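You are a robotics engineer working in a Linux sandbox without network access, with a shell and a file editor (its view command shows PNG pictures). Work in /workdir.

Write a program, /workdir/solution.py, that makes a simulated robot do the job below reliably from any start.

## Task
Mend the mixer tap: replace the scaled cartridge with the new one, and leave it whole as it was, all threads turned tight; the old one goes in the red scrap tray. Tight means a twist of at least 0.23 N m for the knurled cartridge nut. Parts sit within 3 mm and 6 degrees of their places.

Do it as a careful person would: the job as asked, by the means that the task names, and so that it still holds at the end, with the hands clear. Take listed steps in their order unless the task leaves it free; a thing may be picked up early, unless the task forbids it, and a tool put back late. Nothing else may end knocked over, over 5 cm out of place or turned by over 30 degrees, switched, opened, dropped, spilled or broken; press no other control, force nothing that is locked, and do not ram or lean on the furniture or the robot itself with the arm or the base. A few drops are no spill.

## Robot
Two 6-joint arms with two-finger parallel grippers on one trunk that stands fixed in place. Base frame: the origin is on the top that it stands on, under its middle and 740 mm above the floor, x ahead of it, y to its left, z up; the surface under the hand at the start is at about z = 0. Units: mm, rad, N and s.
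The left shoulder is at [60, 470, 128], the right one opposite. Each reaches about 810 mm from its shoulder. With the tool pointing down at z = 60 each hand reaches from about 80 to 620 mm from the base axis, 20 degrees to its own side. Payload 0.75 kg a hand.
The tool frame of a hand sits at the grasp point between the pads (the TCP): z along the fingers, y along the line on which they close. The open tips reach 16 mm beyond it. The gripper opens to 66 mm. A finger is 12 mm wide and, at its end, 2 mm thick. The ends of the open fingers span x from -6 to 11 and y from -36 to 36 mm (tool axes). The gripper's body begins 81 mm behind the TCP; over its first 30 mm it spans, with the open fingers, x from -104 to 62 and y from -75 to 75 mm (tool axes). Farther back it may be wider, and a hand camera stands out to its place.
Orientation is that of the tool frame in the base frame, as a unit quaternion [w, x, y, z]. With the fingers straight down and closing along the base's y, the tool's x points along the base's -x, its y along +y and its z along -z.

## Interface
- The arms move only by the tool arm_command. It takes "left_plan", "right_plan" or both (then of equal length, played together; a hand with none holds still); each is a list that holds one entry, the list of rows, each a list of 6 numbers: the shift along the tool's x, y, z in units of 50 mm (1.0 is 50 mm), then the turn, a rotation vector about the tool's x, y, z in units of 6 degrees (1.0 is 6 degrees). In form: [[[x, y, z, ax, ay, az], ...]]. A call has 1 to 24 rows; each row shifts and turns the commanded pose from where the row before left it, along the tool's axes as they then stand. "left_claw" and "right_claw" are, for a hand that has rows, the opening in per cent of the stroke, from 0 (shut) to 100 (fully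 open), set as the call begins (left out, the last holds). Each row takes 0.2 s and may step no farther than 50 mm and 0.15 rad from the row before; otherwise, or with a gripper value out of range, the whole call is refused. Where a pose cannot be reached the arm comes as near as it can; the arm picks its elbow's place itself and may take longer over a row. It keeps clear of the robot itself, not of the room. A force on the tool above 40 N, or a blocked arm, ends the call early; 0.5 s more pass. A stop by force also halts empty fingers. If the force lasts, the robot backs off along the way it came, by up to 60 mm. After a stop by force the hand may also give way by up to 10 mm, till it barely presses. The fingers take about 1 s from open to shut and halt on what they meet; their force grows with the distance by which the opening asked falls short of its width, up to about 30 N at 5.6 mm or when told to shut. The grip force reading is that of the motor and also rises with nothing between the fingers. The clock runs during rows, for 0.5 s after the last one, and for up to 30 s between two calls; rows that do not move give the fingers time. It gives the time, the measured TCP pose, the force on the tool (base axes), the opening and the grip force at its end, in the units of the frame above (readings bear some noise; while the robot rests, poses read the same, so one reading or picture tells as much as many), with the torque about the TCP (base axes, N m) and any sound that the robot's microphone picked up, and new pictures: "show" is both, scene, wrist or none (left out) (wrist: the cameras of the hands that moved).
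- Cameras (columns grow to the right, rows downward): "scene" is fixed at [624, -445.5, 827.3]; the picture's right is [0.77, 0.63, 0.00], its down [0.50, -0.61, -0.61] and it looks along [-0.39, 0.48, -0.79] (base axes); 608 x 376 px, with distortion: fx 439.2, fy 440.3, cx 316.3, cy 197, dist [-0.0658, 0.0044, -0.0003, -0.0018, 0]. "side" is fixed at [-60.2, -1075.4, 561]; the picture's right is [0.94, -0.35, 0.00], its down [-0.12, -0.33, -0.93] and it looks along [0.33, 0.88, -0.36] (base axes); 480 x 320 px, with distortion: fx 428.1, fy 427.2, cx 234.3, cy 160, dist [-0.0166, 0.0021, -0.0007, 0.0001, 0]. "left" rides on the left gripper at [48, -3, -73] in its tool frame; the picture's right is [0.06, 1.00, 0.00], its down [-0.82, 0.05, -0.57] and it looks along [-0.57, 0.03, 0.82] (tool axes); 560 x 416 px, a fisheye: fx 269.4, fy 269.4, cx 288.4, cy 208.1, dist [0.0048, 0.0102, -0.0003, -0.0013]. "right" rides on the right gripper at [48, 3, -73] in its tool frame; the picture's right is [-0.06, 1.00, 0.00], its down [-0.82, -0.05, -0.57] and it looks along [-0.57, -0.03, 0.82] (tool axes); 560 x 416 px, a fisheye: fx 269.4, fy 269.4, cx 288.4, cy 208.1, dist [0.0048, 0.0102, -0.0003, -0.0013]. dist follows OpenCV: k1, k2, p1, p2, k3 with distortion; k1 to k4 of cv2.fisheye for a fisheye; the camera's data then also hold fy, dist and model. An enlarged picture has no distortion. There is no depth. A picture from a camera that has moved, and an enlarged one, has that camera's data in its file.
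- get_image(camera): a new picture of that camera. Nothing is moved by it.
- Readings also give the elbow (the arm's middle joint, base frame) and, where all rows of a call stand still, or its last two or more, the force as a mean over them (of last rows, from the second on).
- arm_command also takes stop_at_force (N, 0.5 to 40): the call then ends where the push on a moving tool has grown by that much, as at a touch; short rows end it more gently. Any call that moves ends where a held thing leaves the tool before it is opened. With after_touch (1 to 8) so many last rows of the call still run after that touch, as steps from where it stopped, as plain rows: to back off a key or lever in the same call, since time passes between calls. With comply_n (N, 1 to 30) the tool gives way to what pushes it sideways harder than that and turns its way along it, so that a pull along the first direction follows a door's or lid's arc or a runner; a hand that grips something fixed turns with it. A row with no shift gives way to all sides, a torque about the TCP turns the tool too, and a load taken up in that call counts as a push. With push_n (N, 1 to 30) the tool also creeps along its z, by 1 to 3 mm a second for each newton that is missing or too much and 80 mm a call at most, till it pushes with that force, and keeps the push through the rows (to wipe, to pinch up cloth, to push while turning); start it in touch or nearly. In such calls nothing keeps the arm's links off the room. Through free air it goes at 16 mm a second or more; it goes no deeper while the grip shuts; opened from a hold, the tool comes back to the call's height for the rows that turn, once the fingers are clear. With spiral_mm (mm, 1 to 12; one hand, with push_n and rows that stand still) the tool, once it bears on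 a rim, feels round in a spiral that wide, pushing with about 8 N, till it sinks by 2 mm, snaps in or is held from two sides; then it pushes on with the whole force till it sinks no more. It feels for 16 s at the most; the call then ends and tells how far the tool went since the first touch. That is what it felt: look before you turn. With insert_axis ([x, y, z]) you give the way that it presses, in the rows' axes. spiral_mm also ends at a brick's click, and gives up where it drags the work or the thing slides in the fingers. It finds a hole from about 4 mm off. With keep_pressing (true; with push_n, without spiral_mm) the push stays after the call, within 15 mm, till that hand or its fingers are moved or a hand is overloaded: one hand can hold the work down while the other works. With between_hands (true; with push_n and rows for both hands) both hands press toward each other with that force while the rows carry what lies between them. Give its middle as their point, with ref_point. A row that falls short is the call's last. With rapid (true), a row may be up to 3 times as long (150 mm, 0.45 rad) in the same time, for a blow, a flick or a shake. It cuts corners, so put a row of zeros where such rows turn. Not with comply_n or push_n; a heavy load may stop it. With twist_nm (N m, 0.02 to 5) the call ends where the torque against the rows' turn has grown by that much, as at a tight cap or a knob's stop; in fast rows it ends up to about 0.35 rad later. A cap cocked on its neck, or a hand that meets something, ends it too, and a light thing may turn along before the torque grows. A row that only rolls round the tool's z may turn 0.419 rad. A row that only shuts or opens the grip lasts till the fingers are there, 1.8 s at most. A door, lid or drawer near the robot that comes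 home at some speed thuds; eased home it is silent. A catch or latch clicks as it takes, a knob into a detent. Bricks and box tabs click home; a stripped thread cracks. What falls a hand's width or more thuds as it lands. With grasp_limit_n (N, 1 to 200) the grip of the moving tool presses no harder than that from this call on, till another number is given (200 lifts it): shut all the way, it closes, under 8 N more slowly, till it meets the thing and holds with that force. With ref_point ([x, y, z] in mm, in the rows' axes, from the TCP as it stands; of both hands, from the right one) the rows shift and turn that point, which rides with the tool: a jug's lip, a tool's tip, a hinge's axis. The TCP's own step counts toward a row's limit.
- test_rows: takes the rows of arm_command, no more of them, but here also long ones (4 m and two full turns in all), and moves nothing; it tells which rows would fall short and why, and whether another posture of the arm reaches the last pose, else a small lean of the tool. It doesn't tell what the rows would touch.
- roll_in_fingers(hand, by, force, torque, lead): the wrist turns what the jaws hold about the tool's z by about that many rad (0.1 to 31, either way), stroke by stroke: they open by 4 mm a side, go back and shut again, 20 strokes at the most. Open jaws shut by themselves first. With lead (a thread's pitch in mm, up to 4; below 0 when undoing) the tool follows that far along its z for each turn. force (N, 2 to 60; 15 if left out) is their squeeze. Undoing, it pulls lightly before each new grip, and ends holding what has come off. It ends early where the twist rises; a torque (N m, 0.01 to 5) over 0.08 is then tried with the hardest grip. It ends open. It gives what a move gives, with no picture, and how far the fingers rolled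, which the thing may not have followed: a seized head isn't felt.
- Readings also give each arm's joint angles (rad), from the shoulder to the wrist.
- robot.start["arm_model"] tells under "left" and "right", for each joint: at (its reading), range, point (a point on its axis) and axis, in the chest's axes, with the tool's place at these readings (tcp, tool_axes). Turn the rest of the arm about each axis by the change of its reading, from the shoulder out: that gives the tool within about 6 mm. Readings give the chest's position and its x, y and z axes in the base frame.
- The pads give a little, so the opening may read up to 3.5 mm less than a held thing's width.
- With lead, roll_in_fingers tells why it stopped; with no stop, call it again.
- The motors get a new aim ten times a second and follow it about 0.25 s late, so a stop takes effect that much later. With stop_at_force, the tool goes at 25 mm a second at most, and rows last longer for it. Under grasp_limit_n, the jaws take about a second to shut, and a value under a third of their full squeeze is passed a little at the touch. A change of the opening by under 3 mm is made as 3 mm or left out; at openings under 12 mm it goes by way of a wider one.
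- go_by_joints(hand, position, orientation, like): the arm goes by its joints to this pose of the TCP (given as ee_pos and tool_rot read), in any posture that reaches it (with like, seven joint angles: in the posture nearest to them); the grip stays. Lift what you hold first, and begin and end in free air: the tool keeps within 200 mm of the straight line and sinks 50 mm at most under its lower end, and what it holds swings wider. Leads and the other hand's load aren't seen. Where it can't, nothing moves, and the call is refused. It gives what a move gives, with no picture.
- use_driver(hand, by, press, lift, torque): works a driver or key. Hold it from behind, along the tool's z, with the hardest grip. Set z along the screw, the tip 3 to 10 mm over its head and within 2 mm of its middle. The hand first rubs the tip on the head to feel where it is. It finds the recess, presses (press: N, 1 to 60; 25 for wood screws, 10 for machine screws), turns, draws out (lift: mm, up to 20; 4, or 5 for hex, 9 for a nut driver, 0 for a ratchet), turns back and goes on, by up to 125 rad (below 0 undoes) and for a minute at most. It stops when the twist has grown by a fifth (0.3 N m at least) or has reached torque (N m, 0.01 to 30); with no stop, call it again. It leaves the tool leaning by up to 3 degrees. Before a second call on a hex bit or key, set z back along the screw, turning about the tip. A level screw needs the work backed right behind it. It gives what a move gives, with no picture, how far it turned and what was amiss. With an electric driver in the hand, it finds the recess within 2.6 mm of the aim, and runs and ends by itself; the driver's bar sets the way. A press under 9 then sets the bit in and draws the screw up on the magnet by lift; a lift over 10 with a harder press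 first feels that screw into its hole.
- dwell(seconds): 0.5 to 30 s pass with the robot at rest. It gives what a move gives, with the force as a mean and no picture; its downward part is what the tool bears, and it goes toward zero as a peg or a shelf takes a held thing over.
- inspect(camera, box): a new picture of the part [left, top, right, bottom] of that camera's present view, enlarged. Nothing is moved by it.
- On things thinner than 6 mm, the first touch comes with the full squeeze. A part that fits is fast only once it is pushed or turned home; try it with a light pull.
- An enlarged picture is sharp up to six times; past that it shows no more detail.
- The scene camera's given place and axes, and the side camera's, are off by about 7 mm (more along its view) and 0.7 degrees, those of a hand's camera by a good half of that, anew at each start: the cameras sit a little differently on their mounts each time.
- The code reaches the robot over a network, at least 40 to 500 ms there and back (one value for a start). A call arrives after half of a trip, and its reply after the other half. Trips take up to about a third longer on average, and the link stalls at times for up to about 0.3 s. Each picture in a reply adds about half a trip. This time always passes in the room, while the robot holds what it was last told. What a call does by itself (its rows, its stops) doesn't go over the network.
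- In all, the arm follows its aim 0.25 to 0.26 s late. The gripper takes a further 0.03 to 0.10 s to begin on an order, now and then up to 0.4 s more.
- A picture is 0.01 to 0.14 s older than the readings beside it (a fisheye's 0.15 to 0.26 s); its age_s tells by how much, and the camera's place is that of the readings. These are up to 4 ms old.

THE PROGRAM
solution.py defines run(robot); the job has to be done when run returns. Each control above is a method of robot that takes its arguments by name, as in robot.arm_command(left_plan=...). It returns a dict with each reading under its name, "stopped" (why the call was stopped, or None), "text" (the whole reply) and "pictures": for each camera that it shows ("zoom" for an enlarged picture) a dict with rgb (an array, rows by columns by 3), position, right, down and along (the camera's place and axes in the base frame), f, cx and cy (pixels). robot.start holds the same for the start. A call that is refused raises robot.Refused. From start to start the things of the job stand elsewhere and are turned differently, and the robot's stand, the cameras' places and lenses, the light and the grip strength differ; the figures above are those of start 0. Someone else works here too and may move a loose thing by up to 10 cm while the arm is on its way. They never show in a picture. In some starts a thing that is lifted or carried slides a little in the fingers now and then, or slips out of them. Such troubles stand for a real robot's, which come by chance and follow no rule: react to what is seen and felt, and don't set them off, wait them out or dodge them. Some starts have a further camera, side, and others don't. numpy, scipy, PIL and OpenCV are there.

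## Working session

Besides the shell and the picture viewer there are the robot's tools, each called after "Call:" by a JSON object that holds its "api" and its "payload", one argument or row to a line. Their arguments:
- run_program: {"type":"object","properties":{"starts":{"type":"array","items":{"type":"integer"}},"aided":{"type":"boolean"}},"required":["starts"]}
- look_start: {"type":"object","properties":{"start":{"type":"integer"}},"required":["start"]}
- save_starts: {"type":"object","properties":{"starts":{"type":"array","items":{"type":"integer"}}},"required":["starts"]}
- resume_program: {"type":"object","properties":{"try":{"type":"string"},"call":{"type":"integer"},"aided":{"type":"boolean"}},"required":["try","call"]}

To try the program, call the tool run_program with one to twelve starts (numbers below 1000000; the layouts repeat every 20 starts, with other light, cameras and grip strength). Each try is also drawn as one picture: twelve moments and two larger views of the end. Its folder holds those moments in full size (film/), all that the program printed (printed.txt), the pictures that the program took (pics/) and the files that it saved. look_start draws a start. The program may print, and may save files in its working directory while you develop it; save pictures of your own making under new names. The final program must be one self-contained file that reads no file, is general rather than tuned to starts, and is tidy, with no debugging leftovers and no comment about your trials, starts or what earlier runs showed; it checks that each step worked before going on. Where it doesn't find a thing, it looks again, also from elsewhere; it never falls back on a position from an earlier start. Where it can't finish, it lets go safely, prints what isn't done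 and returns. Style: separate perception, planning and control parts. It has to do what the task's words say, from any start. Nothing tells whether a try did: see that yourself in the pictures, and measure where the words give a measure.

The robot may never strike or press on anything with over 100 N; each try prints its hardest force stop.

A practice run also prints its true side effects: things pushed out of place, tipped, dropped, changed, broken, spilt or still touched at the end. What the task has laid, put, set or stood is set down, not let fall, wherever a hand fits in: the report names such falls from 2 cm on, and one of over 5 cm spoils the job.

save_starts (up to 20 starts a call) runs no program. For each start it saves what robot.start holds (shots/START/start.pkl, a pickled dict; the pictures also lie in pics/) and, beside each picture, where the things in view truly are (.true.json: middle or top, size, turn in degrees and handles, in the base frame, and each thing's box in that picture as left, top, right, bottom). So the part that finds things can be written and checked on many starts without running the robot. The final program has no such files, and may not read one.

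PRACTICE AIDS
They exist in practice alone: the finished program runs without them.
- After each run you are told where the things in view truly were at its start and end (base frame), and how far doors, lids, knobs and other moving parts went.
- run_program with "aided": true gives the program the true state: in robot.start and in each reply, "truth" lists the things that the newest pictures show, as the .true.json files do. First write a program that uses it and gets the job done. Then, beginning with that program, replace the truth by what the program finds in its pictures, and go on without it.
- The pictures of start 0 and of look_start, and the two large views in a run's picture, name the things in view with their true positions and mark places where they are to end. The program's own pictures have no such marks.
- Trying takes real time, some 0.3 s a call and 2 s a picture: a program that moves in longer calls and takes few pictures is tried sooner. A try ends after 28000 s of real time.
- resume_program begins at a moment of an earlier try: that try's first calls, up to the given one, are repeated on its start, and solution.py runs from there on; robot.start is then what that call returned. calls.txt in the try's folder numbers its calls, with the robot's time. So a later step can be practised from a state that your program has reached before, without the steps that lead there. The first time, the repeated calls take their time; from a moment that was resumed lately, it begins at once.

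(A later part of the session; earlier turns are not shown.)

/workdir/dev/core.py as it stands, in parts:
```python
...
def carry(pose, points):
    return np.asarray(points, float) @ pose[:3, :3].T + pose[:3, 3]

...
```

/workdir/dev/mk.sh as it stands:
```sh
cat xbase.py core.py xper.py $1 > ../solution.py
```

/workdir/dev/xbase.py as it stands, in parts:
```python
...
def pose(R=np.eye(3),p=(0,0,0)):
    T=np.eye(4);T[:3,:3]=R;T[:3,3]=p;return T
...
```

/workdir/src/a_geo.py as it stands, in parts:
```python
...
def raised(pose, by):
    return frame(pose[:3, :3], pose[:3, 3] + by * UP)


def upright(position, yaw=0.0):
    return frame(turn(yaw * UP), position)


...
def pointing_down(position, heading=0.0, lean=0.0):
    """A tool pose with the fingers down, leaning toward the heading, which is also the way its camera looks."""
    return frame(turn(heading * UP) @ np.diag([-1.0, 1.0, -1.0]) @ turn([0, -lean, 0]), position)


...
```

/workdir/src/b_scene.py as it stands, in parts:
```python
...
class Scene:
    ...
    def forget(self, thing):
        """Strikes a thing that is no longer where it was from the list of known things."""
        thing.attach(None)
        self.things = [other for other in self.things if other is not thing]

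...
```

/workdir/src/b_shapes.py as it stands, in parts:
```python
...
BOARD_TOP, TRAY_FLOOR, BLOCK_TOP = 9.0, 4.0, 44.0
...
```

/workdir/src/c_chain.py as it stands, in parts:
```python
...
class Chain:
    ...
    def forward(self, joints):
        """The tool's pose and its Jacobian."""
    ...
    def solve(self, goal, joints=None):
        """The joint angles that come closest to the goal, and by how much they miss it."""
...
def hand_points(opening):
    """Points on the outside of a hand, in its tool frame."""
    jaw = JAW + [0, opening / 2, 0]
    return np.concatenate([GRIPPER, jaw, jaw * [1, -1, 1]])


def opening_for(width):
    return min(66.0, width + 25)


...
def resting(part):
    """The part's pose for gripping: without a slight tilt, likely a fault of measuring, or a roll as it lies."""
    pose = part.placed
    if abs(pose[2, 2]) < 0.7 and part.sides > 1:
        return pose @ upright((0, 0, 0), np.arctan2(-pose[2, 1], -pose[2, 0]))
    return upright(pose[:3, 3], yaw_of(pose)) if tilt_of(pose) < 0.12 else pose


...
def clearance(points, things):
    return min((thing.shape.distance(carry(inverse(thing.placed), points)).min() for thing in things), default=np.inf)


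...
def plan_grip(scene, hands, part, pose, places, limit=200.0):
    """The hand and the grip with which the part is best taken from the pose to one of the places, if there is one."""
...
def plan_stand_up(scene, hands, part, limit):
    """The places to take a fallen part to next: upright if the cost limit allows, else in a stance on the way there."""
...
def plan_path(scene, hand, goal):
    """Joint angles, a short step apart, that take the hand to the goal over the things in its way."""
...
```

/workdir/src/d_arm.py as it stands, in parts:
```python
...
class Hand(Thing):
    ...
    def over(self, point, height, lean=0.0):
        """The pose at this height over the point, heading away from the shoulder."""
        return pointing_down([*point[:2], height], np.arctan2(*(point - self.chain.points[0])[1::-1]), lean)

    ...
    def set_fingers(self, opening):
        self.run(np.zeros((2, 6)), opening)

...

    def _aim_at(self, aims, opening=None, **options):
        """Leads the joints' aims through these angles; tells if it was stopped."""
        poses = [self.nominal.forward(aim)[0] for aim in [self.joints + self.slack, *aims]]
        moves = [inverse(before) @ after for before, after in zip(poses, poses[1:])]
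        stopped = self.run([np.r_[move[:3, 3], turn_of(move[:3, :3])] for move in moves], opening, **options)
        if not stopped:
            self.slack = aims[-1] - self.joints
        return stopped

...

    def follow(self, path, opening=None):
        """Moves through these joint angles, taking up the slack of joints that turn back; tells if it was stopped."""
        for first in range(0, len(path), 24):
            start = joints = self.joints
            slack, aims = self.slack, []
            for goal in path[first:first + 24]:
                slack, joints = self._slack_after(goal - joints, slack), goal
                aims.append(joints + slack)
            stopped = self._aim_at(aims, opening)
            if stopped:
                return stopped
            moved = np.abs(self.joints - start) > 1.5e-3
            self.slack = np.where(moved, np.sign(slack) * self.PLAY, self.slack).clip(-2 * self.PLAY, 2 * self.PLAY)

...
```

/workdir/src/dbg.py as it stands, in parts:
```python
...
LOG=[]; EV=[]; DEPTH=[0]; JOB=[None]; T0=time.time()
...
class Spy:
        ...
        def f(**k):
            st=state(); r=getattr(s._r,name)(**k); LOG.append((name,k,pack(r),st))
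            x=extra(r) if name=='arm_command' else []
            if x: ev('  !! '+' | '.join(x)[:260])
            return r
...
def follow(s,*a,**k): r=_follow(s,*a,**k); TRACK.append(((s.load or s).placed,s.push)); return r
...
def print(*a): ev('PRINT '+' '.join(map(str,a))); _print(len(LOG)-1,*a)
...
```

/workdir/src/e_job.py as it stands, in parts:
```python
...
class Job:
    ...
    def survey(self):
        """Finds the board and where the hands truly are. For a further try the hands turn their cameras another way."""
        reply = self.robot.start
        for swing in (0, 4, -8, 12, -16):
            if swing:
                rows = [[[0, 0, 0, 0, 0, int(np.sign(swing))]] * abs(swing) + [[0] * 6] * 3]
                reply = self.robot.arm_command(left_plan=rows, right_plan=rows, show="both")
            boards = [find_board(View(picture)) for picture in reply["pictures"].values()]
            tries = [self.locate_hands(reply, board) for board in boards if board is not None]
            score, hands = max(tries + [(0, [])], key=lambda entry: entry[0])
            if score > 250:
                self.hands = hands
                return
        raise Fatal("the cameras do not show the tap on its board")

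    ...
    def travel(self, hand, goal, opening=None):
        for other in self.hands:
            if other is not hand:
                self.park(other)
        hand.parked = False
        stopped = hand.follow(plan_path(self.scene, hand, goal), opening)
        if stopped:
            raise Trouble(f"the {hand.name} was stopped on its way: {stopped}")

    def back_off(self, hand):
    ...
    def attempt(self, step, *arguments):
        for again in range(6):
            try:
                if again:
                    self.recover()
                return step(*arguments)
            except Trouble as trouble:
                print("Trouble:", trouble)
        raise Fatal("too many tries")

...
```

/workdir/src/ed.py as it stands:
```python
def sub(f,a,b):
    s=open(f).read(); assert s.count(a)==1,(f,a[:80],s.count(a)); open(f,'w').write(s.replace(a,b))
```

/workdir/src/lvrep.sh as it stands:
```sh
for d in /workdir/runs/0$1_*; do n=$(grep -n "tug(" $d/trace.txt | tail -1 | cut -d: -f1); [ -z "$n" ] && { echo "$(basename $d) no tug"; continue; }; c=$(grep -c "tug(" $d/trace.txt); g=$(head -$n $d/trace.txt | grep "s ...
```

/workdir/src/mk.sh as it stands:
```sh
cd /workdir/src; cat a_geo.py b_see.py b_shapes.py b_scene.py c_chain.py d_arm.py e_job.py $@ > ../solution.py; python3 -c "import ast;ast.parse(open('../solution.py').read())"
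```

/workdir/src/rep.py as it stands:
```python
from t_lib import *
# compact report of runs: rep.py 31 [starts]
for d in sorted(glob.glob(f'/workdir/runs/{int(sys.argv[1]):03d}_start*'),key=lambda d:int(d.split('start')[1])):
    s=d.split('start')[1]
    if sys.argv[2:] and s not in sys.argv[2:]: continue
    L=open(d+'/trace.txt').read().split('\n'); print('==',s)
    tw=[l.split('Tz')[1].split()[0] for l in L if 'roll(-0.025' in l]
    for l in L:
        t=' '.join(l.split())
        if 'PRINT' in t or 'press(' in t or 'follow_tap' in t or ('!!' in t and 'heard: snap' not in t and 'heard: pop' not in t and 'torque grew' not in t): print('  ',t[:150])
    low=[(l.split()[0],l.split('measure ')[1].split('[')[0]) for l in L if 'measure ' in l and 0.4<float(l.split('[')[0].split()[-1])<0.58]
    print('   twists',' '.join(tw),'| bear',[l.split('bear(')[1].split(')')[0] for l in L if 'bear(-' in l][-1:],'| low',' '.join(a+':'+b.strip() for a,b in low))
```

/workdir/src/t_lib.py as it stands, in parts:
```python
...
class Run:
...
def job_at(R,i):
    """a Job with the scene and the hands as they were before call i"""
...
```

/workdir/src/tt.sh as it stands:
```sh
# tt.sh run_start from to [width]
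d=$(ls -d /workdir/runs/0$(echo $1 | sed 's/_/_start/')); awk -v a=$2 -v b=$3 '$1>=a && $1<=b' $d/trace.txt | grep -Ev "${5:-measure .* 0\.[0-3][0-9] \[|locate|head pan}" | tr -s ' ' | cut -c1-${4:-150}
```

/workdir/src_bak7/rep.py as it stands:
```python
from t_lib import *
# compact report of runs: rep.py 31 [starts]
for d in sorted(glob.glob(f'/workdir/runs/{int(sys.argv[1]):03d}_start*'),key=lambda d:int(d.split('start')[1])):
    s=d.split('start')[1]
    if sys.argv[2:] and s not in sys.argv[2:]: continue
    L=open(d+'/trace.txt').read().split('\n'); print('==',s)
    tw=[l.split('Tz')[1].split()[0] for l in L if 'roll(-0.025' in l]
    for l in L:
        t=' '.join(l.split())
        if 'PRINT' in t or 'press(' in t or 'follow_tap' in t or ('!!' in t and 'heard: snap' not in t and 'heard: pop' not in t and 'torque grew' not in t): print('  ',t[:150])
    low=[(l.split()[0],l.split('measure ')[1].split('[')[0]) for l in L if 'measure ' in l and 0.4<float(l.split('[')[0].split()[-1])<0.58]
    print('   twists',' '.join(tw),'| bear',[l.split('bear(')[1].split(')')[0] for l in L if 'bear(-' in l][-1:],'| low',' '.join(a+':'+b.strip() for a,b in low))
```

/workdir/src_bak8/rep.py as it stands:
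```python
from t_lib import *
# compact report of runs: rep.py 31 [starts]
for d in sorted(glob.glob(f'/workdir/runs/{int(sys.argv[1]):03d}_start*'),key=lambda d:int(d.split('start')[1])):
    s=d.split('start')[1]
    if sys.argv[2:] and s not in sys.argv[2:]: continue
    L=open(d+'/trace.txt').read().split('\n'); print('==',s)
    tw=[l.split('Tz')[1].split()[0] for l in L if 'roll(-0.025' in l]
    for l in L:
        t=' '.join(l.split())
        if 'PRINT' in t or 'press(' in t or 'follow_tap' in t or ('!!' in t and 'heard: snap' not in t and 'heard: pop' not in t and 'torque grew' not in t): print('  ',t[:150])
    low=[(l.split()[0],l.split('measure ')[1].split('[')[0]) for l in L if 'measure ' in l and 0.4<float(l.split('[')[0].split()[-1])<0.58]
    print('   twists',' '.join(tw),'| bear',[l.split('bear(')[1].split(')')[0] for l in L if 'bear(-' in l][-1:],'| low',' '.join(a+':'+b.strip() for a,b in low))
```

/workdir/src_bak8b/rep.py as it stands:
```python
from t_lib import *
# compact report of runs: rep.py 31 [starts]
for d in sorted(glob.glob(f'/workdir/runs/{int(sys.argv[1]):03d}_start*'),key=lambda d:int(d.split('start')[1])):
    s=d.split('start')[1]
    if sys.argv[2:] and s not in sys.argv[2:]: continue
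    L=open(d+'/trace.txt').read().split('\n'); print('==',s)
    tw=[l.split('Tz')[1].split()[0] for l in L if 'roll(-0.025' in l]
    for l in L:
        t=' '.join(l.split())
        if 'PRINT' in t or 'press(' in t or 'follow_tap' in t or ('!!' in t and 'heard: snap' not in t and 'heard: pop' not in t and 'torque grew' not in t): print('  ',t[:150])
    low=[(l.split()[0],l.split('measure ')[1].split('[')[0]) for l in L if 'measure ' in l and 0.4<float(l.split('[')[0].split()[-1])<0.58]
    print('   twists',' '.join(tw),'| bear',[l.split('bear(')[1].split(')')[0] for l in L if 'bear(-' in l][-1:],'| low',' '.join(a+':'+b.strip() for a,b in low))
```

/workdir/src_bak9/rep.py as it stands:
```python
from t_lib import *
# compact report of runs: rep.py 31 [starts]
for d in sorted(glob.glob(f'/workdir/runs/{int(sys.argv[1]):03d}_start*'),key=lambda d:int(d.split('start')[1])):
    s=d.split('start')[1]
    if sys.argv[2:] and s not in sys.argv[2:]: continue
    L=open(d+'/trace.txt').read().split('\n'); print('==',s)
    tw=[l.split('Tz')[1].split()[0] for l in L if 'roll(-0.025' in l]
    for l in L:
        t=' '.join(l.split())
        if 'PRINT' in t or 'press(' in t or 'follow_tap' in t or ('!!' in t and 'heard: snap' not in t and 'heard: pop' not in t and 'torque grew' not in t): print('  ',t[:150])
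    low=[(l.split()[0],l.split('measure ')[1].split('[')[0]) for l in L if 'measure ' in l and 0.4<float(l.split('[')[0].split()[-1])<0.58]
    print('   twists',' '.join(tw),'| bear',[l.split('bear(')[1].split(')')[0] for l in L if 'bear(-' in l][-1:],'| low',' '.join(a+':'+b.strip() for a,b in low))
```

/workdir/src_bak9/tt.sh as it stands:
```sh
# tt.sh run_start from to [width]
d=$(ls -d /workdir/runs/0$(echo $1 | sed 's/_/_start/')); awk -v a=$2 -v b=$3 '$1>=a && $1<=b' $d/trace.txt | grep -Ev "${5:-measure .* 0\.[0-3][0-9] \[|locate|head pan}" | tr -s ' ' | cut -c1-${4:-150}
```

```bash
cd /workdir && awk 'NR>1 && $2-p>5.5 {printf "%s:%.0f(+%.0f) ", $1,$2,$2-p} {p=$2}' runs/066_start215/calls.txt; echo; awk '$1>=448 && $1<=468 || $1>=528 && $1<=548' runs/066_start215/calls.txt | tr '\n' ';' | sed 's/arm_command/A/g; s/ s / /g'; python - <<'E'
import cv2,glob,numpy as np
ims=[]
for i in ['063_left','064_zoom','073_left','075_left','076_zoom','077_zoom','080_left']:
    pass
F=sorted(glob.glob('runs/066_start215/pics/0[5-9]*.png')); print([f.split('/')[-1] for f in F])
E
```

```text
6:22(+6) 15:42(+6) 22:61(+6) 34:90(+8) 41:109(+6) 64:146(+11) 189:312(+6) 205:335(+7) 246:393(+6) 292:461(+8) 354:538(+6) 413:638(+7) 463:732(+31) 464:763(+31) 465:798(+35) 481:820(+6) 512:857(+6) 534:897(+12) 574:955(+6) 
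448 680.8 A;449 681.8 A;450 682.8 A;451 683.9 A;452 685.1 A;453 686.1 A;454 687.1 A;455 688.1 A;456 689.1 A;457 690.8 A;458 691.8 A;459 693.0 dwell;460 693.0 inspect;461 697.0 A;462 701.0 A;463 732.0 A;464 763.0 A;465 798.4 A;466 799.7 A;467 800.9 dwell;468 801.0 get_image;528 875.0 A;529 880.4 A;530 882.4 A;531 883.6 dwell;532 883.7 get_image;533 885.7 inspect;534 897.4 A;535 898.6 dwell;536 898.7 get_image;537 898.8 inspect;538 900.6 A;539 901.9 A;540 903.0 dwell;541 903.1 inspect;542 904.5 A;543 905.5 A;544 906.5 A;545 908.4 A;546 909.8 A;547 911.2 A;548 916.7 A;['053_left.png', '054_zoom.png', '058_left.png', '059_zoom.png', '062_zoom.png', '080_left.png', '081_zoom.png', '085_left.png', '086_zoom.png', '090_zoom.png']
```

```bash
cd /workdir && python - <<'E'
import cv2,glob,numpy as np
ims=[]
for i in ['080_left','081_zoom']:
    im=cv2.imread(f'runs/066_start215/pics/{i}.png'); im=cv2.resize(im,(560,int(560*im.shape[0]/im.shape[1]))); c=np.zeros((560,560,3),np.uint8); c[:im.shape[0]]=im[:560]; cv2.putText(c,i,(4,14),0,0.5,(0,255,255)); ims.append(c)
cv2.imwrite('v/a.png',np.hstack(ims))
E
```

```text
(no output)
```

View /workdir/v/a.png

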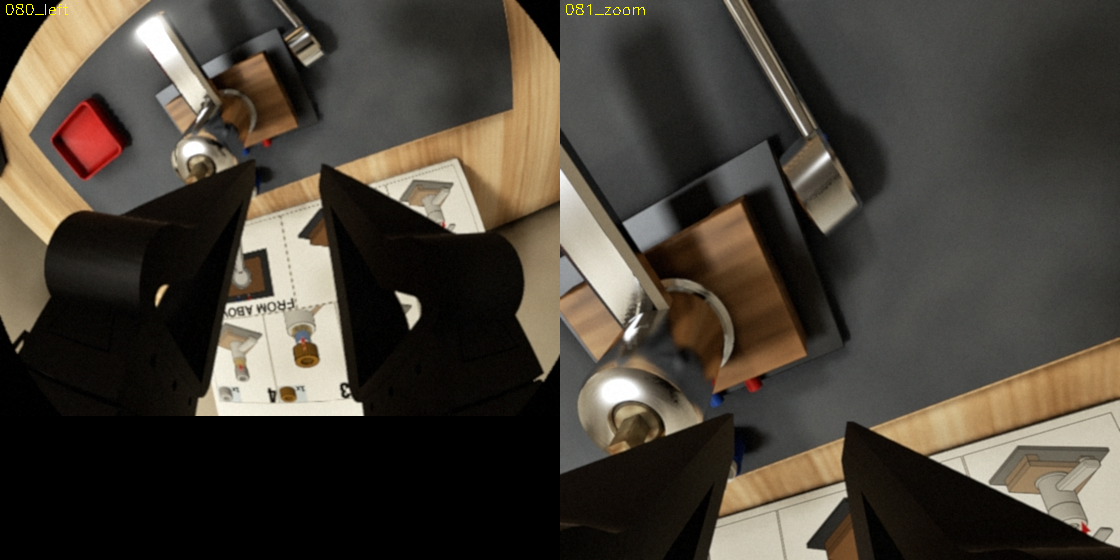

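```bash
cd /workdir/src && cat > t45.py <<'E'
from t_lib import *
R=Run('65_195')
for x,y,yaw in eval(sys.argv[1]):
    J=job_at(R,len(R.LOG)-8); sc=J.scene; part=sc.lever; sc.forget(part)
    best=min((upright([0,0,BOARD_TOP],a)@st for st in part.lying for a in np.arange(0,6.28,.02)),key=lambda P:np.linalg.norm(P[:2,2]-[-np.sin(yaw),np.cos(yaw)])+np.linalg.norm(P[:2,0]-[np.cos(yaw),np.sin(yaw)]))
    best[:2,3]=x,y; part.pose=best; sc.things.append(part)
    for h in J.hands:
        g=h.over(sc.tap.pose[:3,3],200,0.2) if h.side=='left' else pointing_down([h.chain.points[0][0]+330,h.chain.points[0][1]+40,240])
        h.joints=h.chain.solve(g)[0]; h.pose=h.chain.forward(h.joints)[0]; h.opening=66; h.parked=h.side!='left'
    for att in range(5):
        t0=time.time(); places=plan_stand_up(sc,J.hands,part,70); plan=plan_grip(sc,J.hands,part,resting(part),places)
        if plan is None: print('nogrip'); break
        hand,grip=plan; planned=resting(part)@grip.pose; goal=raised(planned,55)
        c=lambda o,T:round(clearance(carry(goal,hand_points(o)),T))
        try: plan_path(sc,hand,goal); r='ok'
        except Trouble as e: r=str(e)[-22:]; part.failed_grips.append(planned)
        print((x,y,yaw),hand.side,'w',grip.width,'z',planned[:3,2],r,'clear66',c(66,sc.things),'planned',c(opening_for(grip.width),sc.things),'%.0fs'%(time.time()-t0),flush=True)
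        if r=='ok': break
E
(timeout 500 python t45.py "[(-30,78,0.08),(-36,78,0.15)]" > /tmp/a1.txt 2>&1 & timeout 500 python t45.py "[(-25,80,0.0),(-30,76,0.2)]" > /tmp/a2.txt 2>&1; wait); cut -c1-200 /tmp/a1.txt /tmp/a2.txt
```

```text
(-30, 78, 0.08) left w 7.5 z [ 0.2   0.02 -0.98] ok clear66 24 planned 32 1s
(-36, 78, 0.15) left w 7.5 z [ 0.1   0.01 -1.  ] ok clear66 22 planned 27 1s
(-25, 80, 0.0) left w 7.5 z [ 0.2   0.   -0.98] ok clear66 29 planned 32 2s
(-30, 76, 0.2) left w 7.5 z [-0.4  -0.09 -0.91] o free way to its goal clear66 0 planned 9 31s
(-30, 76, 0.2) left w 7.5 z [-0.21 -0.04 -0.98] o free way to its goal clear66 0 planned 12 36s
(-30, 76, 0.2) left w 7.5 z [ 0.09  0.02 -1.  ] ok clear66 11 planned 21 37s
```

```bash
cd /workdir/src && python - <<'E'
from ed import sub
sub('e_job.py','''        hand.parked = False
        stopped = hand.follow(plan_path(self.scene, hand, goal), opening)
''','''        hand.parked = False
        if opening and abs(opening - hand.opening) > 3:
            hand.set_fingers(opening)
        stopped = hand.follow(plan_path(self.scene, hand, goal))
''')
sub('e_job.py','for again in range(6):','for again in range(8):')
sub('d_arm.py','def _aim_at(self, aims, opening=None, **options):','def _aim_at(self, aims, **options):')
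sub('d_arm.py','for move in moves], opening, **options)','for move in moves], **options)')
sub('d_arm.py','def follow(self, path, opening=None):','def follow(self, path):')
sub('d_arm.py','stopped = self._aim_at(aims, opening)','stopped = self._aim_at(aims)')
E
grep -n "follow(\|_aim_at(" a_geo.py b_*.py c_chain.py d_arm.py e_job.py | cut -c1-120; sh mk.sh dbg.py; python -m pyflakes ../solution.py 2>/dev/null | head -5
```

```text
d_arm.py:116:    def _aim_at(self, aims, **options):
d_arm.py:130:        return self._aim_at(np.linspace(last, aim, 3 + int(np.abs(aim - last).sum() / 0.04))[1:])
d_arm.py:136:        self._aim_at([aim + share * by * give / (lift @ give) for share in (1, 1, 1, 1, 1, 0.5, 0, 0)], rap
d_arm.py:138:    def follow(self, path):
d_arm.py:146:            stopped = self._aim_at(aims)
d_arm.py:185:            if self.follow(np.linspace(self.joints, self.joints + travel, 3 + int(np.abs(travel).sum() / 0.
e_job.py:136:            hand.follow(plan_path(self.scene, hand, goal))
e_job.py:146:        stopped = hand.follow(plan_path(self.scene, hand, goal))
```

Call:
{"api": "run_program", "payload": {
  "starts": [221,222,223,224,225,226,227,228,229,230,231,232],
  "aided": true
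}}

```text
start 221: the program ran to its end; ended at 853 s after 552 calls; force stops 1, the hardest at 40 N; side effects: none; picture: runs/074_start221/film.png
truly, at the start (base frame, mm): new cartridge middle [359.0, 194.0, 38.0], turned -32.0 degrees; cartridge cover middle [320.0, 30.0, 124.0], turned -90.0 degrees; mixer lever middle [291.0, 30.0, 156.0], turned -90.0 degrees; mixer scrap top [255.0, -175.0, 13.0], turned -90.0 degrees; red scrap tray middle [255.0, -175.0, 20.0], turned -90.0 degrees; basin mixer tap middle [292.0, 30.0, 63.0], turned -90.0 degrees; grey work board middle [310.0, 30.0, 11.0], turned -90.0 degrees; tap leaflet middle [579.0, -10.0, 133.0], turned -90.0 degrees
truly, at the end (base frame, mm): cartridge cover middle [321.0, 31.0, 124.0], turned -87.0 degrees; mixer lever middle [291.0, 31.0, 156.0], turned -91.0 degrees; scaled cartridge middle [254.0, -175.0, 42.0], turned -120.0 degrees; mixer scrap top [255.0, -175.0, 13.0], turned -90.0 degrees; red scrap tray middle [255.0, -175.0, 20.0], turned -90.0 degrees
438 Trouble: the cover is not where it was
549 The tap is mended.
calls 553 pics 107 clock 853.0 real 1407 cpu 59

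start 222: the program ran to its end; ended at 895 s after 563 calls; force stops 0; side effects: none; picture: runs/074_start222/film.png
truly, at the start (base frame, mm): new cartridge middle [357.0, 95.0, 38.0], turned -152.0 degrees; cartridge cover middle [370.0, -20.0, 124.0], turned -90.0 degrees; mixer lever middle [341.0, -20.0, 156.0], turned -90.0 degrees; mixer scrap top [305.0, -225.0, 13.0], turned -90.0 degrees; red scrap tray middle [305.0, -225.0, 20.0], turned -90.0 degrees; basin mixer tap middle [342.0, -20.0, 63.0], turned -90.0 degrees; grey work board middle [360.0, -20.0, 11.0], turned -90.0 degrees; tap leaflet middle [612.0, -2.0, 133.0], turned -90.0 degrees
truly, at the end (base frame, mm): new cartridge middle [368.0, -19.0, 130.0], turned -177.0 degrees; cartridge cover middle [367.0, -19.0, 124.0], turned -86.0 degrees; knurled cartridge nut middle [368.0, -19.0, 121.0], turned 80.0 degrees; mixer lever middle [339.0, -21.0, 156.0], turned -87.0 degrees; scaled cartridge middle [303.0, -224.0, 42.0], turned -150.0 degrees; mixer scrap top [305.0, -225.0, 13.0], turned -90.0 degrees; red scrap tray middle [305.0, -225.0, 20.0], turned -90.0 degrees; basin mixer tap middle [339.0, -20.0, 63.0], turned -88.0 degrees
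560 The tap is mended.
calls 564 pics 94 clock 894.6 real 1504 cpu 40

start 223: the program ran to its end; ended at 808 s after 553 calls; force stops 0; side effects: none; picture: runs/074_start223/film.png
truly, at the start (base frame, mm): new cartridge middle [301.0, 169.0, 38.0], turned 121.0 degrees; cartridge cover middle [270.0, 30.0, 124.0], turned -90.0 degrees; mixer lever middle [241.0, 30.0, 156.0], turned -90.0 degrees; mixer scrap top [205.0, -175.0, 13.0], turned -90.0 degrees; basin mixer tap middle [242.0, 30.0, 63.0], turned -90.0 degrees; red scrap tray middle [205.0, -175.0, 20.0], turned -90.0 degrees; grey work board middle [260.0, 30.0, 11.0], turned -90.0 degrees; tap leaflet middle [523.0, -12.0, 133.0], turned -89.0 degrees
truly, at the end (base frame, mm): new cartridge middle [270.0, 31.0, 130.0], turned 90.0 degrees; cartridge cover middle [270.0, 30.0, 124.0], turned -90.0 degrees; mixer lever middle [241.0, 31.0, 156.0], turned -91.0 degrees; scaled cartridge middle [206.0, -174.0, 42.0], turned -150.0 degrees; mixer scrap top [205.0, -175.0, 13.0], turned -90.0 degrees; red scrap tray middle [205.0, -175.0, 20.0], turned -90.0 degrees
250 Trouble: the new cartridge is not where it was
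550 The tap is mended.
calls 554 pics 111 clock 807.7 real 1389 cpu 78

start 224: the program ran to its end; ended at 810 s after 557 calls; force stops 1, the hardest at 40 N; side effects: none; picture: runs/074_start224/film.png
truly, at the start (base frame, mm): new cartridge middle [268.0, 127.0, 38.0], turned -179.0 degrees; cartridge cover middle [270.0, -20.0, 124.0], turned -90.0 degrees; mixer lever middle [241.0, -20.0, 156.0], turned -90.0 degrees; mixer scrap top [205.0, -225.0, 13.0], turned -90.0 degrees; basin mixer tap middle [242.0, -20.0, 63.0], turned -90.0 degrees; tap leaflet middle [515.0, -146.0, 133.0], turned -91.0 degrees; red scrap tray middle [205.0, -225.0, 20.0], turned -90.0 degrees; grey work board middle [260.0, -20.0, 11.0], turned -90.0 degrees
truly, at the end (base frame, mm): new cartridge middle [271.0, -21.0, 130.0], turned 179.0 degrees; cartridge cover middle [270.0, -21.0, 124.0], turned -93.0 degrees; mixer lever middle [242.0, -21.0, 156.0], turned -91.0 degrees; scaled cartridge middle [203.0, -226.0, 42.0], turned -30.0 degrees; mixer scrap top [205.0, -225.0, 13.0], turned -90.0 degrees; red scrap tray middle [205.0, -225.0, 20.0], turned -90.0 degrees; tap leaflet middle [515.0, -146.0, 133.0], turned -91.0 degrees
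554 The tap is mended.
calls 558 pics 91 clock 809.9 real 1346 cpu 36

start 225: the program ran to its end; ended at 814 s after 538 calls; force stops 0; side effects: none; picture: runs/074_start225/film.png
truly, at the start (base frame, mm): new cartridge middle [262.0, 220.0, 38.0], turned -61.0 degrees; cartridge cover middle [320.0, 30.0, 124.0], turned -90.0 degrees; mixer lever middle [291.0, 30.0, 156.0], turned -90.0 degrees; mixer scrap top [255.0, -175.0, 13.0], turned -90.0 degrees; basin mixer tap middle [292.0, 30.0, 63.0], turned -90.0 degrees; red scrap tray middle [255.0, -175.0, 20.0], turned -90.0 degrees; grey work board middle [310.0, 30.0, 11.0], turned -90.0 degrees; tap leaflet middle [574.0, -16.0, 133.0], turned -87.0 degrees
truly, at the end (base frame, mm): new cartridge middle [320.0, 30.0, 130.0], turned -90.0 degrees; cartridge cover middle [319.0, 30.0, 124.0], turned -87.0 degrees; mixer lever middle [291.0, 31.0, 156.0], turned -91.0 degrees; scaled cartridge middle [253.0, -177.0, 42.0], turned -119.0 degrees; mixer scrap top [255.0, -175.0, 13.0], turned -90.0 degrees; red scrap tray middle [255.0, -175.0, 20.0], turned -90.0 degrees
535 The tap is mended.
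calls 539 pics 94 clock 813.9 real 1409 cpu 41

start 226: the program ran to its end; ended at 1446 s after 700 calls; force stops 1, the hardest at 40 N; side effects: none; picture: runs/074_start226/film.png
truly, at the start (base frame, mm): new cartridge middle [312.0, 222.0, 38.0], turned 139.0 degrees; cartridge cover middle [320.0, 30.0, 124.0], turned -90.0 degrees; mixer lever middle [291.0, 30.0, 156.0], turned -90.0 degrees; mixer scrap top [255.0, -175.0, 13.0], turned -90.0 degrees; basin mixer tap middle [292.0, 30.0, 63.0], turned -90.0 degrees; red scrap tray middle [255.0, -175.0, 20.0], turned -90.0 degrees; grey work board middle [310.0, 30.0, 11.0], turned -90.0 degrees; tap leaflet middle [587.0, -52.0, 133.0], turned -87.0 degrees
truly, at the end (base frame, mm): new cartridge middle [320.0, 30.0, 130.0], turned -90.0 degrees; cartridge cover middle [320.0, 31.0, 124.0], turned -87.0 degrees; mixer lever middle [291.0, 30.0, 156.0], turned -89.0 degrees; scaled cartridge middle [254.0, -176.0, 42.0], turned -90.0 degrees; mixer scrap top [255.0, -175.0, 13.0], turned -90.0 degrees; red scrap tray middle [255.0, -175.0, 20.0], turned -90.0 degrees; basin mixer tap middle [291.0, 31.0, 63.0], turned -90.0 degrees
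54 Trouble: the lever slipped out of the fingers
475 Trouble: the lever is not where it was
490 Trouble: the lever is not where it was
515 Trouble: the lever is not where it was
537 Trouble: the lever is not where it was
697 The tap is mended.
calls 701 pics 137 clock 1446.2 real 2452 cpu 413

start 227: the program ran to its end; ended at 848 s after 566 calls; force stops 3, the hardest at 40 N; side effects: none; picture: runs/074_start227/film.png
truly, at the start (base frame, mm): new cartridge middle [414.0, 66.0, 38.0], turned -7.0 degrees; cartridge cover middle [320.0, 30.0, 124.0], turned -90.0 degrees; mixer lever middle [291.0, 30.0, 156.0], turned -90.0 degrees; mixer scrap top [255.0, -175.0, 13.0], turned -90.0 degrees; basin mixer tap middle [292.0, 30.0, 63.0], turned -90.0 degrees; red scrap tray middle [255.0, -175.0, 20.0], turned -90.0 degrees; grey work board middle [310.0, 30.0, 11.0], turned -90.0 degrees; tap leaflet middle [574.0, 52.0, 133.0], turned -93.0 degrees
truly, at the end (base frame, mm): cartridge cover middle [334.0, 29.0, 124.0], turned -85.0 degrees; mixer lever middle [305.0, 29.0, 156.0], turned -90.0 degrees; scaled cartridge middle [250.0, -179.0, 42.0], turned -120.0 degrees; mixer scrap top [254.0, -175.0, 13.0], turned -90.0 degrees; red scrap tray middle [254.0, -175.0, 20.0], turned -90.0 degrees; basin mixer tap middle [306.0, 30.0, 63.0], turned -91.0 degrees
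51 Trouble: the lever does not come free
562 The tap is mended.
calls 567 pics 97 clock 847.8 real 1418 cpu 41

start 228: the program ran to its end; ended at 1138 s after 563 calls; force stops 1, the hardest at 40 N; side effects: none; picture: runs/074_start228/film.png
truly, at the start (base frame, mm): new cartridge middle [403.0, 228.0, 38.0], turned 4.0 degrees; cartridge cover middle [370.0, 30.0, 124.0], turned -90.0 degrees; mixer lever middle [341.0, 30.0, 156.0], turned -90.0 degrees; mixer scrap top [305.0, -175.0, 13.0], turned -90.0 degrees; basin mixer tap middle [342.0, 30.0, 63.0], turned -90.0 degrees; red scrap tray middle [305.0, -175.0, 20.0], turned -90.0 degrees; grey work board middle [360.0, 30.0, 11.0], turned -90.0 degrees; tap leaflet middle [646.0, 16.0, 133.0], turned -89.0 degrees
truly, at the end (base frame, mm): new cartridge middle [372.0, 30.0, 130.0], turned -92.0 degrees; cartridge cover middle [372.0, 30.0, 124.0], turned -90.0 degrees; mixer lever middle [343.0, 31.0, 156.0], turned -93.0 degrees; scaled cartridge middle [307.0, -170.0, 42.0], turned -180.0 degrees; mixer scrap top [305.0, -174.0, 13.0], turned -90.0 degrees; red scrap tray middle [305.0, -174.0, 20.0], turned -90.0 degrees; basin mixer tap middle [344.0, 31.0, 63.0], turned -92.0 degrees
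560 The tap is mended.
calls 564 pics 103 clock 1137.3 real 1720 cpu 54

start 229: the program ran to its end; ended at 871 s after 528 calls; force stops 0; side effects: none; picture: runs/074_start229/film.png
truly, at the start (base frame, mm): new cartridge middle [350.0, 163.0, 38.0], turned -45.0 degrees; cartridge cover middle [370.0, 30.0, 124.0], turned -90.0 degrees; mixer lever middle [341.0, 30.0, 156.0], turned -90.0 degrees; mixer scrap top [305.0, -175.0, 13.0], turned -90.0 degrees; basin mixer tap middle [342.0, 30.0, 63.0], turned -90.0 degrees; red scrap tray middle [305.0, -175.0, 20.0], turned -90.0 degrees; grey work board middle [360.0, 30.0, 11.0], turned -90.0 degrees; tap leaflet middle [626.0, 43.0, 133.0], turned -94.0 degrees
truly, at the end (base frame, mm): new cartridge middle [370.0, 31.0, 130.0], turned -90.0 degrees; cartridge cover middle [369.0, 30.0, 124.0], turned -89.0 degrees; mixer lever middle [341.0, 31.0, 156.0], turned -90.0 degrees; scaled cartridge middle [311.0, -178.0, 42.0], turned -119.0 degrees; mixer scrap top [305.0, -175.0, 13.0], turned -90.0 degrees; red scrap tray middle [305.0, -175.0, 20.0], turned -90.0 degrees; basin mixer tap middle [341.0, 31.0, 63.0], turned -90.0 degrees
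525 The tap is mended.
calls 529 pics 93 clock 870.8 real 1423 cpu 36

start 230: the program ran to its end; ended at 882 s after 539 calls; force stops 0; side effects: none; picture: runs/074_start230/film.png
truly, at the start (base frame, mm): new cartridge middle [298.0, 102.0, 38.0], turned -80.0 degrees; cartridge cover middle [320.0, -20.0, 124.0], turned -90.0 degrees; mixer lever middle [291.0, -20.0, 156.0], turned -90.0 degrees; mixer scrap top [255.0, -225.0, 13.0], turned -90.0 degrees; basin mixer tap middle [292.0, -20.0, 63.0], turned -90.0 degrees; red scrap tray middle [255.0, -225.0, 20.0], turned -90.0 degrees; grey work board middle [310.0, -20.0, 11.0], turned -90.0 degrees; tap leaflet middle [583.0, -63.0, 133.0], turned -90.0 degrees
truly, at the end (base frame, mm): new cartridge middle [320.0, -21.0, 130.0], turned -90.0 degrees; cartridge cover middle [321.0, -21.0, 124.0], turned -93.0 degrees; knurled cartridge nut middle [320.0, -21.0, 121.0], turned 154.0 degrees; mixer lever middle [291.0, -21.0, 156.0], turned -89.0 degrees; scaled cartridge middle [250.0, -223.0, 42.0], turned -113.0 degrees; mixer scrap top [255.0, -225.0, 13.0], turned -90.0 degrees; red scrap tray middle [255.0, -225.0, 20.0], turned -90.0 degrees; tap leaflet middle [583.0, -63.0, 133.0], turned -90.0 degrees
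250 Trouble: the new cartridge has moved
536 The tap is mended.
calls 540 pics 94 clock 881.7 real 1454 cpu 35

start 231: the program ran to its end; ended at 892 s after 574 calls; force stops 1, the hardest at 40 N; side effects: none; picture: runs/074_start231/film.png
truly, at the start (base frame, mm): new cartridge middle [207.0, 204.0, 38.0], turned -143.0 degrees; cartridge cover middle [220.0, -20.0, 124.0], turned -90.0 degrees; mixer lever middle [191.0, -20.0, 156.0], turned -90.0 degrees; mixer scrap top [155.0, -225.0, 13.0], turned -90.0 degrees; basin mixer tap middle [192.0, -20.0, 63.0], turned -90.0 degrees; grey work board middle [210.0, -20.0, 11.0], turned -90.0 degrees; tap leaflet middle [487.0, -27.0, 133.0], turned -87.0 degrees; red scrap tray middle [155.0, -225.0, 20.0], turned -90.0 degrees
truly, at the end (base frame, mm): new cartridge middle [223.0, -23.0, 130.0], turned 178.0 degrees; cartridge cover middle [222.0, -23.0, 124.0], turned -93.0 degrees; mixer lever middle [193.0, -22.0, 156.0], turned -92.0 degrees; scaled cartridge middle [156.0, -226.0, 42.0], turned 30.0 degrees; mixer scrap top [155.0, -225.0, 13.0], turned -90.0 degrees; red scrap tray middle [155.0, -225.0, 20.0], turned -90.0 degrees; tap leaflet middle [487.0, -27.0, 133.0], turned -87.0 degrees
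493 Trouble: the lever slipped out of the fingers
571 The tap is mended.
calls 575 pics 100 clock 891.6 real 1489 cpu 51

start 232: the program ran to its end; ended at 1056 s after 546 calls; force stops 0; side effects: none; picture: runs/074_start232/film.png
truly, at the start (base frame, mm): new cartridge middle [375.0, 217.0, 38.0], turned 170.0 degrees; cartridge cover middle [320.0, 30.0, 124.0], turned -90.0 degrees; mixer lever middle [291.0, 30.0, 156.0], turned -90.0 degrees; mixer scrap top [255.0, -175.0, 13.0], turned -90.0 degrees; basin mixer tap middle [292.0, 30.0, 63.0], turned -90.0 degrees; red scrap tray middle [255.0, -175.0, 20.0], turned -90.0 degrees; grey work board middle [310.0, 30.0, 11.0], turned -90.0 degrees; tap leaflet middle [578.0, 24.0, 133.0], turned -89.0 degrees
truly, at the end (base frame, mm): new cartridge middle [320.0, 31.0, 130.0], turned -180.0 degrees; cartridge cover middle [320.0, 30.0, 124.0], turned -90.0 degrees; mixer lever middle [291.0, 31.0, 156.0], turned -89.0 degrees; scaled cartridge middle [250.0, -170.0, 42.0], turned -114.0 degrees; mixer scrap top [255.0, -174.0, 13.0], turned -90.0 degrees; red scrap tray middle [255.0, -174.0, 20.0], turned -90.0 degrees
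543 The tap is mended.
calls 547 pics 102 clock 1055.5 real 1684 cpu 51
```

```bash
cd /workdir/src && python rep.py 74 | cut -c1-170; sh lvrep.sh 74
```

```text
== 221
   142 follow_tap(camera)
   281 follow_tap(camera)
   438 PRINT Trouble: the cover is not where it was
   549 PRINT The tap is mended.
   twists 0.24 0.37 0.42 | bear ['-16'] | low 443:cover 0.52
== 222
   12 follow_tap(camera)
   486 follow_tap(camera)
   504 !! the left tool went since the first touch: [-1.3, 1.3, -0.3]
   504 press(6) {'spiral_mm': 3} [ 1.1 7.6 158.3] y3 t1.2
   512 follow_tap(camera)
   560 PRINT The tap is mended.
   twists 0.22 0.35 0.38 | bear ['-14'] | low 20:scrap tray 0.55 20:scrap tray 0.55 23:new cartridge 0.43
== 223
   115 follow_tap(camera)
   250 PRINT Trouble: the new cartridge is not where it was
   550 PRINT The tap is mended.
   twists 0.28 0.34 0.40 | bear ['-16'] | low 21:scrap tray 0.56 26:new cartridge 0.50 26:new cartridge 0.54 32:new cartridge 0.46 32:new cartridge 0.50 271:new cartridge
== 224
   554 PRINT The tap is mended.
   twists 0.23 0.40 0.43 | bear ['-18'] | low 
== 225
   103 follow_tap(camera)
   123 follow_tap(camera)
   535 PRINT The tap is mended.
   twists 0.26 0.34 0.37 0.45 | bear ['-18'] | low 20:scrap tray 0.56 249:old cartridge 0.56
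== 226
   54 !! heard: thud
   54 PRINT Trouble: the lever slipped out of the fingers
   129 follow_tap(camera)
   475 PRINT Trouble: the lever is not where it was
   490 PRINT Trouble: the lever is not where it was
   515 PRINT Trouble: the lever is not where it was
   537 PRINT Trouble: the lever is not where it was
   633 follow_tap(camera)
   697 PRINT The tap is mended.
   twists 0.15 0.30 0.39 0.34 | bear ['-18'] | low 62:lever 0.43 69:lever 0.42 83:lever 0.52 83:lever 0.54 83:lever 0.49 482:lever 0.54 482:lever 0.51 482:lever 0.56 482:
== 227
   49 !! stopped in row 3 (left hand): the force on the tool passed its limit at 40 N (the readings are from after the stop); the commanded pose is now t
   51 PRINT Trouble: the lever does not come free
   59 follow_tap(camera)
   139 follow_tap(camera)
   520 follow_tap(camera)
   562 PRINT The tap is mended.
   twists 0.16 0.31 0.38 0.47 | bear ['-20'] | low 
== 228
   235 follow_tap(camera)
   560 PRINT The tap is mended.
   twists 0.24 0.33 0.37 0.43 | bear ['-20'] | low 27:scrap tray 0.56 27:scrap tray 0.56 235:tap 0.49 235:tap 0.51 275:scrap tray 0.52
== 229
   525 PRINT The tap is mended.
   twists 0.27 0.38 0.35 | bear ['-16'] | low 
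== 230
   250 PRINT Trouble: the new cartridge has moved
   536 PRINT The tap is mended.
   twists 0.26 0.35 0.43 | bear ['-16'] | low 23:new cartridge 0.42
== 231
   139 follow_tap(camera)
   483 follow_tap(camera)
   493 !! stopped in row 1 (left hand): the held thing left the tool; the commanded pose is now the measured one
   493 PRINT Trouble: the lever slipped out of the fingers
   571 PRINT The tap is mended.
   twists 0.21 0.33 0.38 0.46 | bear ['-20'] | low 29:new cartridge 0.46 29:new cartridge 0.55 29:new cartridge 0.44 502:lever 0.47 502:lever 0.47 502:lever 0.49 502:leve
== 232
   137 follow_tap(camera)
   543 PRINT The tap is mended.
   twists 0.25 0.41 0.45 | bear ['-18'] | low 
074_221 n1 39.3 at [ 0.5 -1.9 162.8] | 0.82 t1.1 d[ 0.5 -0.1 0. -0.4 1.1 0.8] inhand [1.7 0.2 4.7] | True: 1.9/-0/0.5
074_222 n1 39.1 at [ -0.7 0.8 161.3] | 0.74 t0.5 d[-0.1 -0.1 0. -0.1 0.1 0.2] inhand [-0.4 0.2 3.1] | False: 2.4/4/0.7[F13]
074_223 n1 39.1 at [ 2.7 -2.2 162.6] | 0.79 t0.2 d[-0.1 -0.3 0.2 0. 0.1 0.1] inhand [2.7 0.2 4.5] | True: 0.8/0/0.9
074_224 n1 39.0 at [ 0.4 -0.7 160.6] | 0.78 t0.6 d[ 0.1 0.1 0.1 -0.1 0.1 -0.6] inhand [0.8 0.3 2.5] | False: 0.3/2/0.6[F17]
074_start225 no tug
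074_226 n1 39.3 at [ 1.4 -0.8 161.2] | 0.52 t176.6 d[ 1.7 0.2 -0.4 0.2 3. -4. ] inhand [ 3.2 -0. 9.2] | True: 0.6/0/0.3
074_227 n2 38.1 at [ 12.4 -2.6 163.4] | 0.71 t0.2 d[ 0.1 -0.1 0.1 -0.3 0. -0.2] inhand [1. 0.1 5.3] | True: 0.9/1/0.3[F11]
074_228 n1 39.2 at [ 1.6 -1.2 165.4] | 0.67 t2.9 d[ 1.9 0.1 2.7 -0.2 3.3 2.4] inhand [3.8 0.1 9.7] | True: 0.8/1/0.4
074_start229 no tug
074_230 n1 39.3 at [ 0.3 0.7 162.4] | 0.69 t0.4 d[ 0. -0.1 0.4 0.3 0.1 0.2] inhand [0.7 0.4 5. ] | True: 0.2/1/0.7
074_231 n1 38.1 at [ 1.5 -1.3 164.5] | 0.78 t0.2 d[-0.1 -0.1 0.5 -0.3 -0.3 0.1] inhand [2.6 0.2 6.2] | True: 1.0/1/0.5
074_232 n1 39.2 at [ 0.7 -1.5 162.3] | 0.80 t0.3 d[ 0.2 -0. 0.3 -0.3 0.1 0. ] inhand [1.9 0.2 3.9] | True: 2.1/1/0.5
```

```bash
cd /workdir/src && sh tt.sh 74_226 48 56 170; sh tt.sh 74_227 44 51 170;  sh tt.sh 74_227 64 72 170; python - <<'E'
from t_lib import *
for n,a,b in (('74_226',50,55),('74_227',47,52),('74_227',66,71),('74_231',489,494)):
    R=Run(n); print('==',n)
    for i in range(a,b):
        name,k,r,st=R.LOG[i]
        if name!='arm_command': continue
        s='left' if 'left_plan' in k else 'right'
        print(i,'R' if k.get('rapid') else '',r['clock'],r[s+'_ee_pos'],r[s+'_opening'],r[s+'_contact_force'],r.get('heard'),(r['stopped'] or '')[:50], [l for l in r['text'].split('\n') if l.startswith('stops so')])
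E
```

```text
50 creep [ 1.8 -0.3 163.8] True: 0.8/17/1.5 0.8/14/1.4 0.5/6/1.3 0.4/-0/1.4
51 set_fingers(0) -> 39.3 at [ 1.4 -0.8 161.2]
52 bear(6) [ 1.3 -0.9 161.1] F-17
53 !! heard: pop | stopped in row 3 (left hand): the force on the tool passed its limit at 40 N (the readings are from after the stop); the commanded pose is now the meas
53 tug(70) [ 8.1 -10.3 197.2]
54 !! heard: thud
54 PRINT Trouble: the lever slipped out of the fingers
54 recover()
55 set_fingers(25) -> 25.0 at [ 7.8 -10.2 196. ]
46 creep [ 2.4 -0.8 163.4] True: 0.5/15/1.5 1.0/8/1.7 0.4/4/1.5 0.4/1/1.5
47 set_fingers(0) -> 38.3 at [ 2. -1. 164.5]
48 bear(6) [ 2.1 -1. 164.3] F-17
49 !! stopped in row 3 (left hand): the force on the tool passed its limit at 40 N (the readings are from after the stop); the commanded pose is now the measured one
49 tug(70) [ 9.5 -2.8 165.6]
50 bear(0) [ 9.6 -2.7 165.6] F-13
50 creep [ 8.6 -2.3 145.6] True: 0.0/-0/0.0[F-13]
51 set_fingers(64) -> 64.0 at [ 8.1 -3.1 165.7]
51 PRINT Trouble: the lever does not come free
51 recover()
66 creep [ 14. -2.8 163.3] True: 1.0/15/0.9 0.2/12/1.1 0.5/8/1.1 0.3/-0/1.0
67 set_fingers(0) -> 38.1 at [ 12.4 -2.6 163.4]
68 bear(6) [ 12.4 -2.6 163.5] F-22
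69 !! heard: pop | stopped in row 3 (left hand): the force on the tool passed its limit at 40 N (the readings are from after the stop); the commanded pose is now the meas
69 tug(95) [ 23. -10.2 189.5]
70 bear(0) [ 22.9 -9.7 188.2] F3
72 creep [ 12.2 -2.3 184.5] True: 14.1/-15/4.1 3.1/-15/0.5 0.6/-0/1.0
== 74_226
50  123.5 [325.4, 42.6, 163.9] 66.0 [2.7, -5.4, 5.7] None  []
51  125.1 [324.6, 42.1, 161.6] 39.3 [-0.7, 0.7, 1.6] None  []
52  126.4 [324.5, 42.0, 161.5] 39.3 [-0.9, 1.4, -16.8] None  []
53 R 127.7 [331.6, 32.6, 196.4] 40.0 [0.4, 0.6, 2.6] pop stopped in row 3 (left hand): the force on the too ['stops so far: 1, the hardest at 40 N']
54  129.0 [330.9, 32.3, 195.8] 0.0 [1.0, -1.9, 3.8] thud  ['stops so far: 1, the hardest at 40 N']
== 74_227
47  113.6 [327.5, 35.8, 164.9] 38.3 [-2.2, 2.8, 4.0] None  []
48  114.8 [327.6, 35.8, 164.7] 38.3 [-0.6, 0.8, -16.8] None  []
49 R 116.0 [334.9, 33.8, 165.9] 38.3 [2.7, -3.2, -5.7] None stopped in row 3 (left hand): the force on the too ['stops so far: 1, the hardest at 40 N']
50  117.0 [335.0, 33.9, 165.9] 38.1 [-5.6, 11.7, -13.2] None  ['stops so far: 1, the hardest at 40 N']
51  118.5 [333.5, 33.6, 166.0] 64.0 [2.4, -2.5, -1.1] None  ['stops so far: 1, the hardest at 40 N']
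== 74_227
66  135.3 [338.6, 34.4, 162.9] 64.0 [4.0, -6.7, -0.6] None  ['stops so far: 1, the hardest at 40 N']
67  136.8 [337.2, 34.4, 163.1] 38.1 [4.9, -10.7, 0.1] None  ['stops so far: 1, the hardest at 40 N']
68  137.8 [337.2, 34.4, 163.2] 38.1 [-8.2, 14.4, -22.2] None  ['stops so far: 1, the hardest at 40 N']
69 R 139.0 [347.7, 26.5, 188.7] 38.1 [0.2, 0.7, 1.5] pop stopped in row 3 (left hand): the force on the too ['stops so far: 2, the hardest at 40 N']
70  140.0 [347.6, 27.0, 187.4] 38.1 [1.7, -2.4, 2.7] None  ['stops so far: 2, the hardest at 40 N']
== 74_231
489  764.9 [284.6, 122.3, 37.4] 65.0 [1.1, -1.3, 5.1] None  ['stops so far: 1, the hardest at 40 N']
490  765.9 [284.9, 121.8, 31.4] 65.0 [1.7, -1.8, 4.5] None  ['stops so far: 1, the hardest at 40 N']
491  767.3 [285.0, 122.1, 30.4] 39.0 [1.6, -1.5, 7.1] None  ['stops so far: 1, the hardest at 40 N']
492  768.5 [283.5, 123.5, 59.3] 40.0 [6.2, -9.4, -3.3] None  ['stops so far: 1, the hardest at 40 N']
493  769.5 [282.4, 124.8, 60.0] 0.0 [0.5, -1.7, 0.2] None stopped in row 1 (left hand): the held thing left  ['stops so far: 1, the hardest at 40 N']
```

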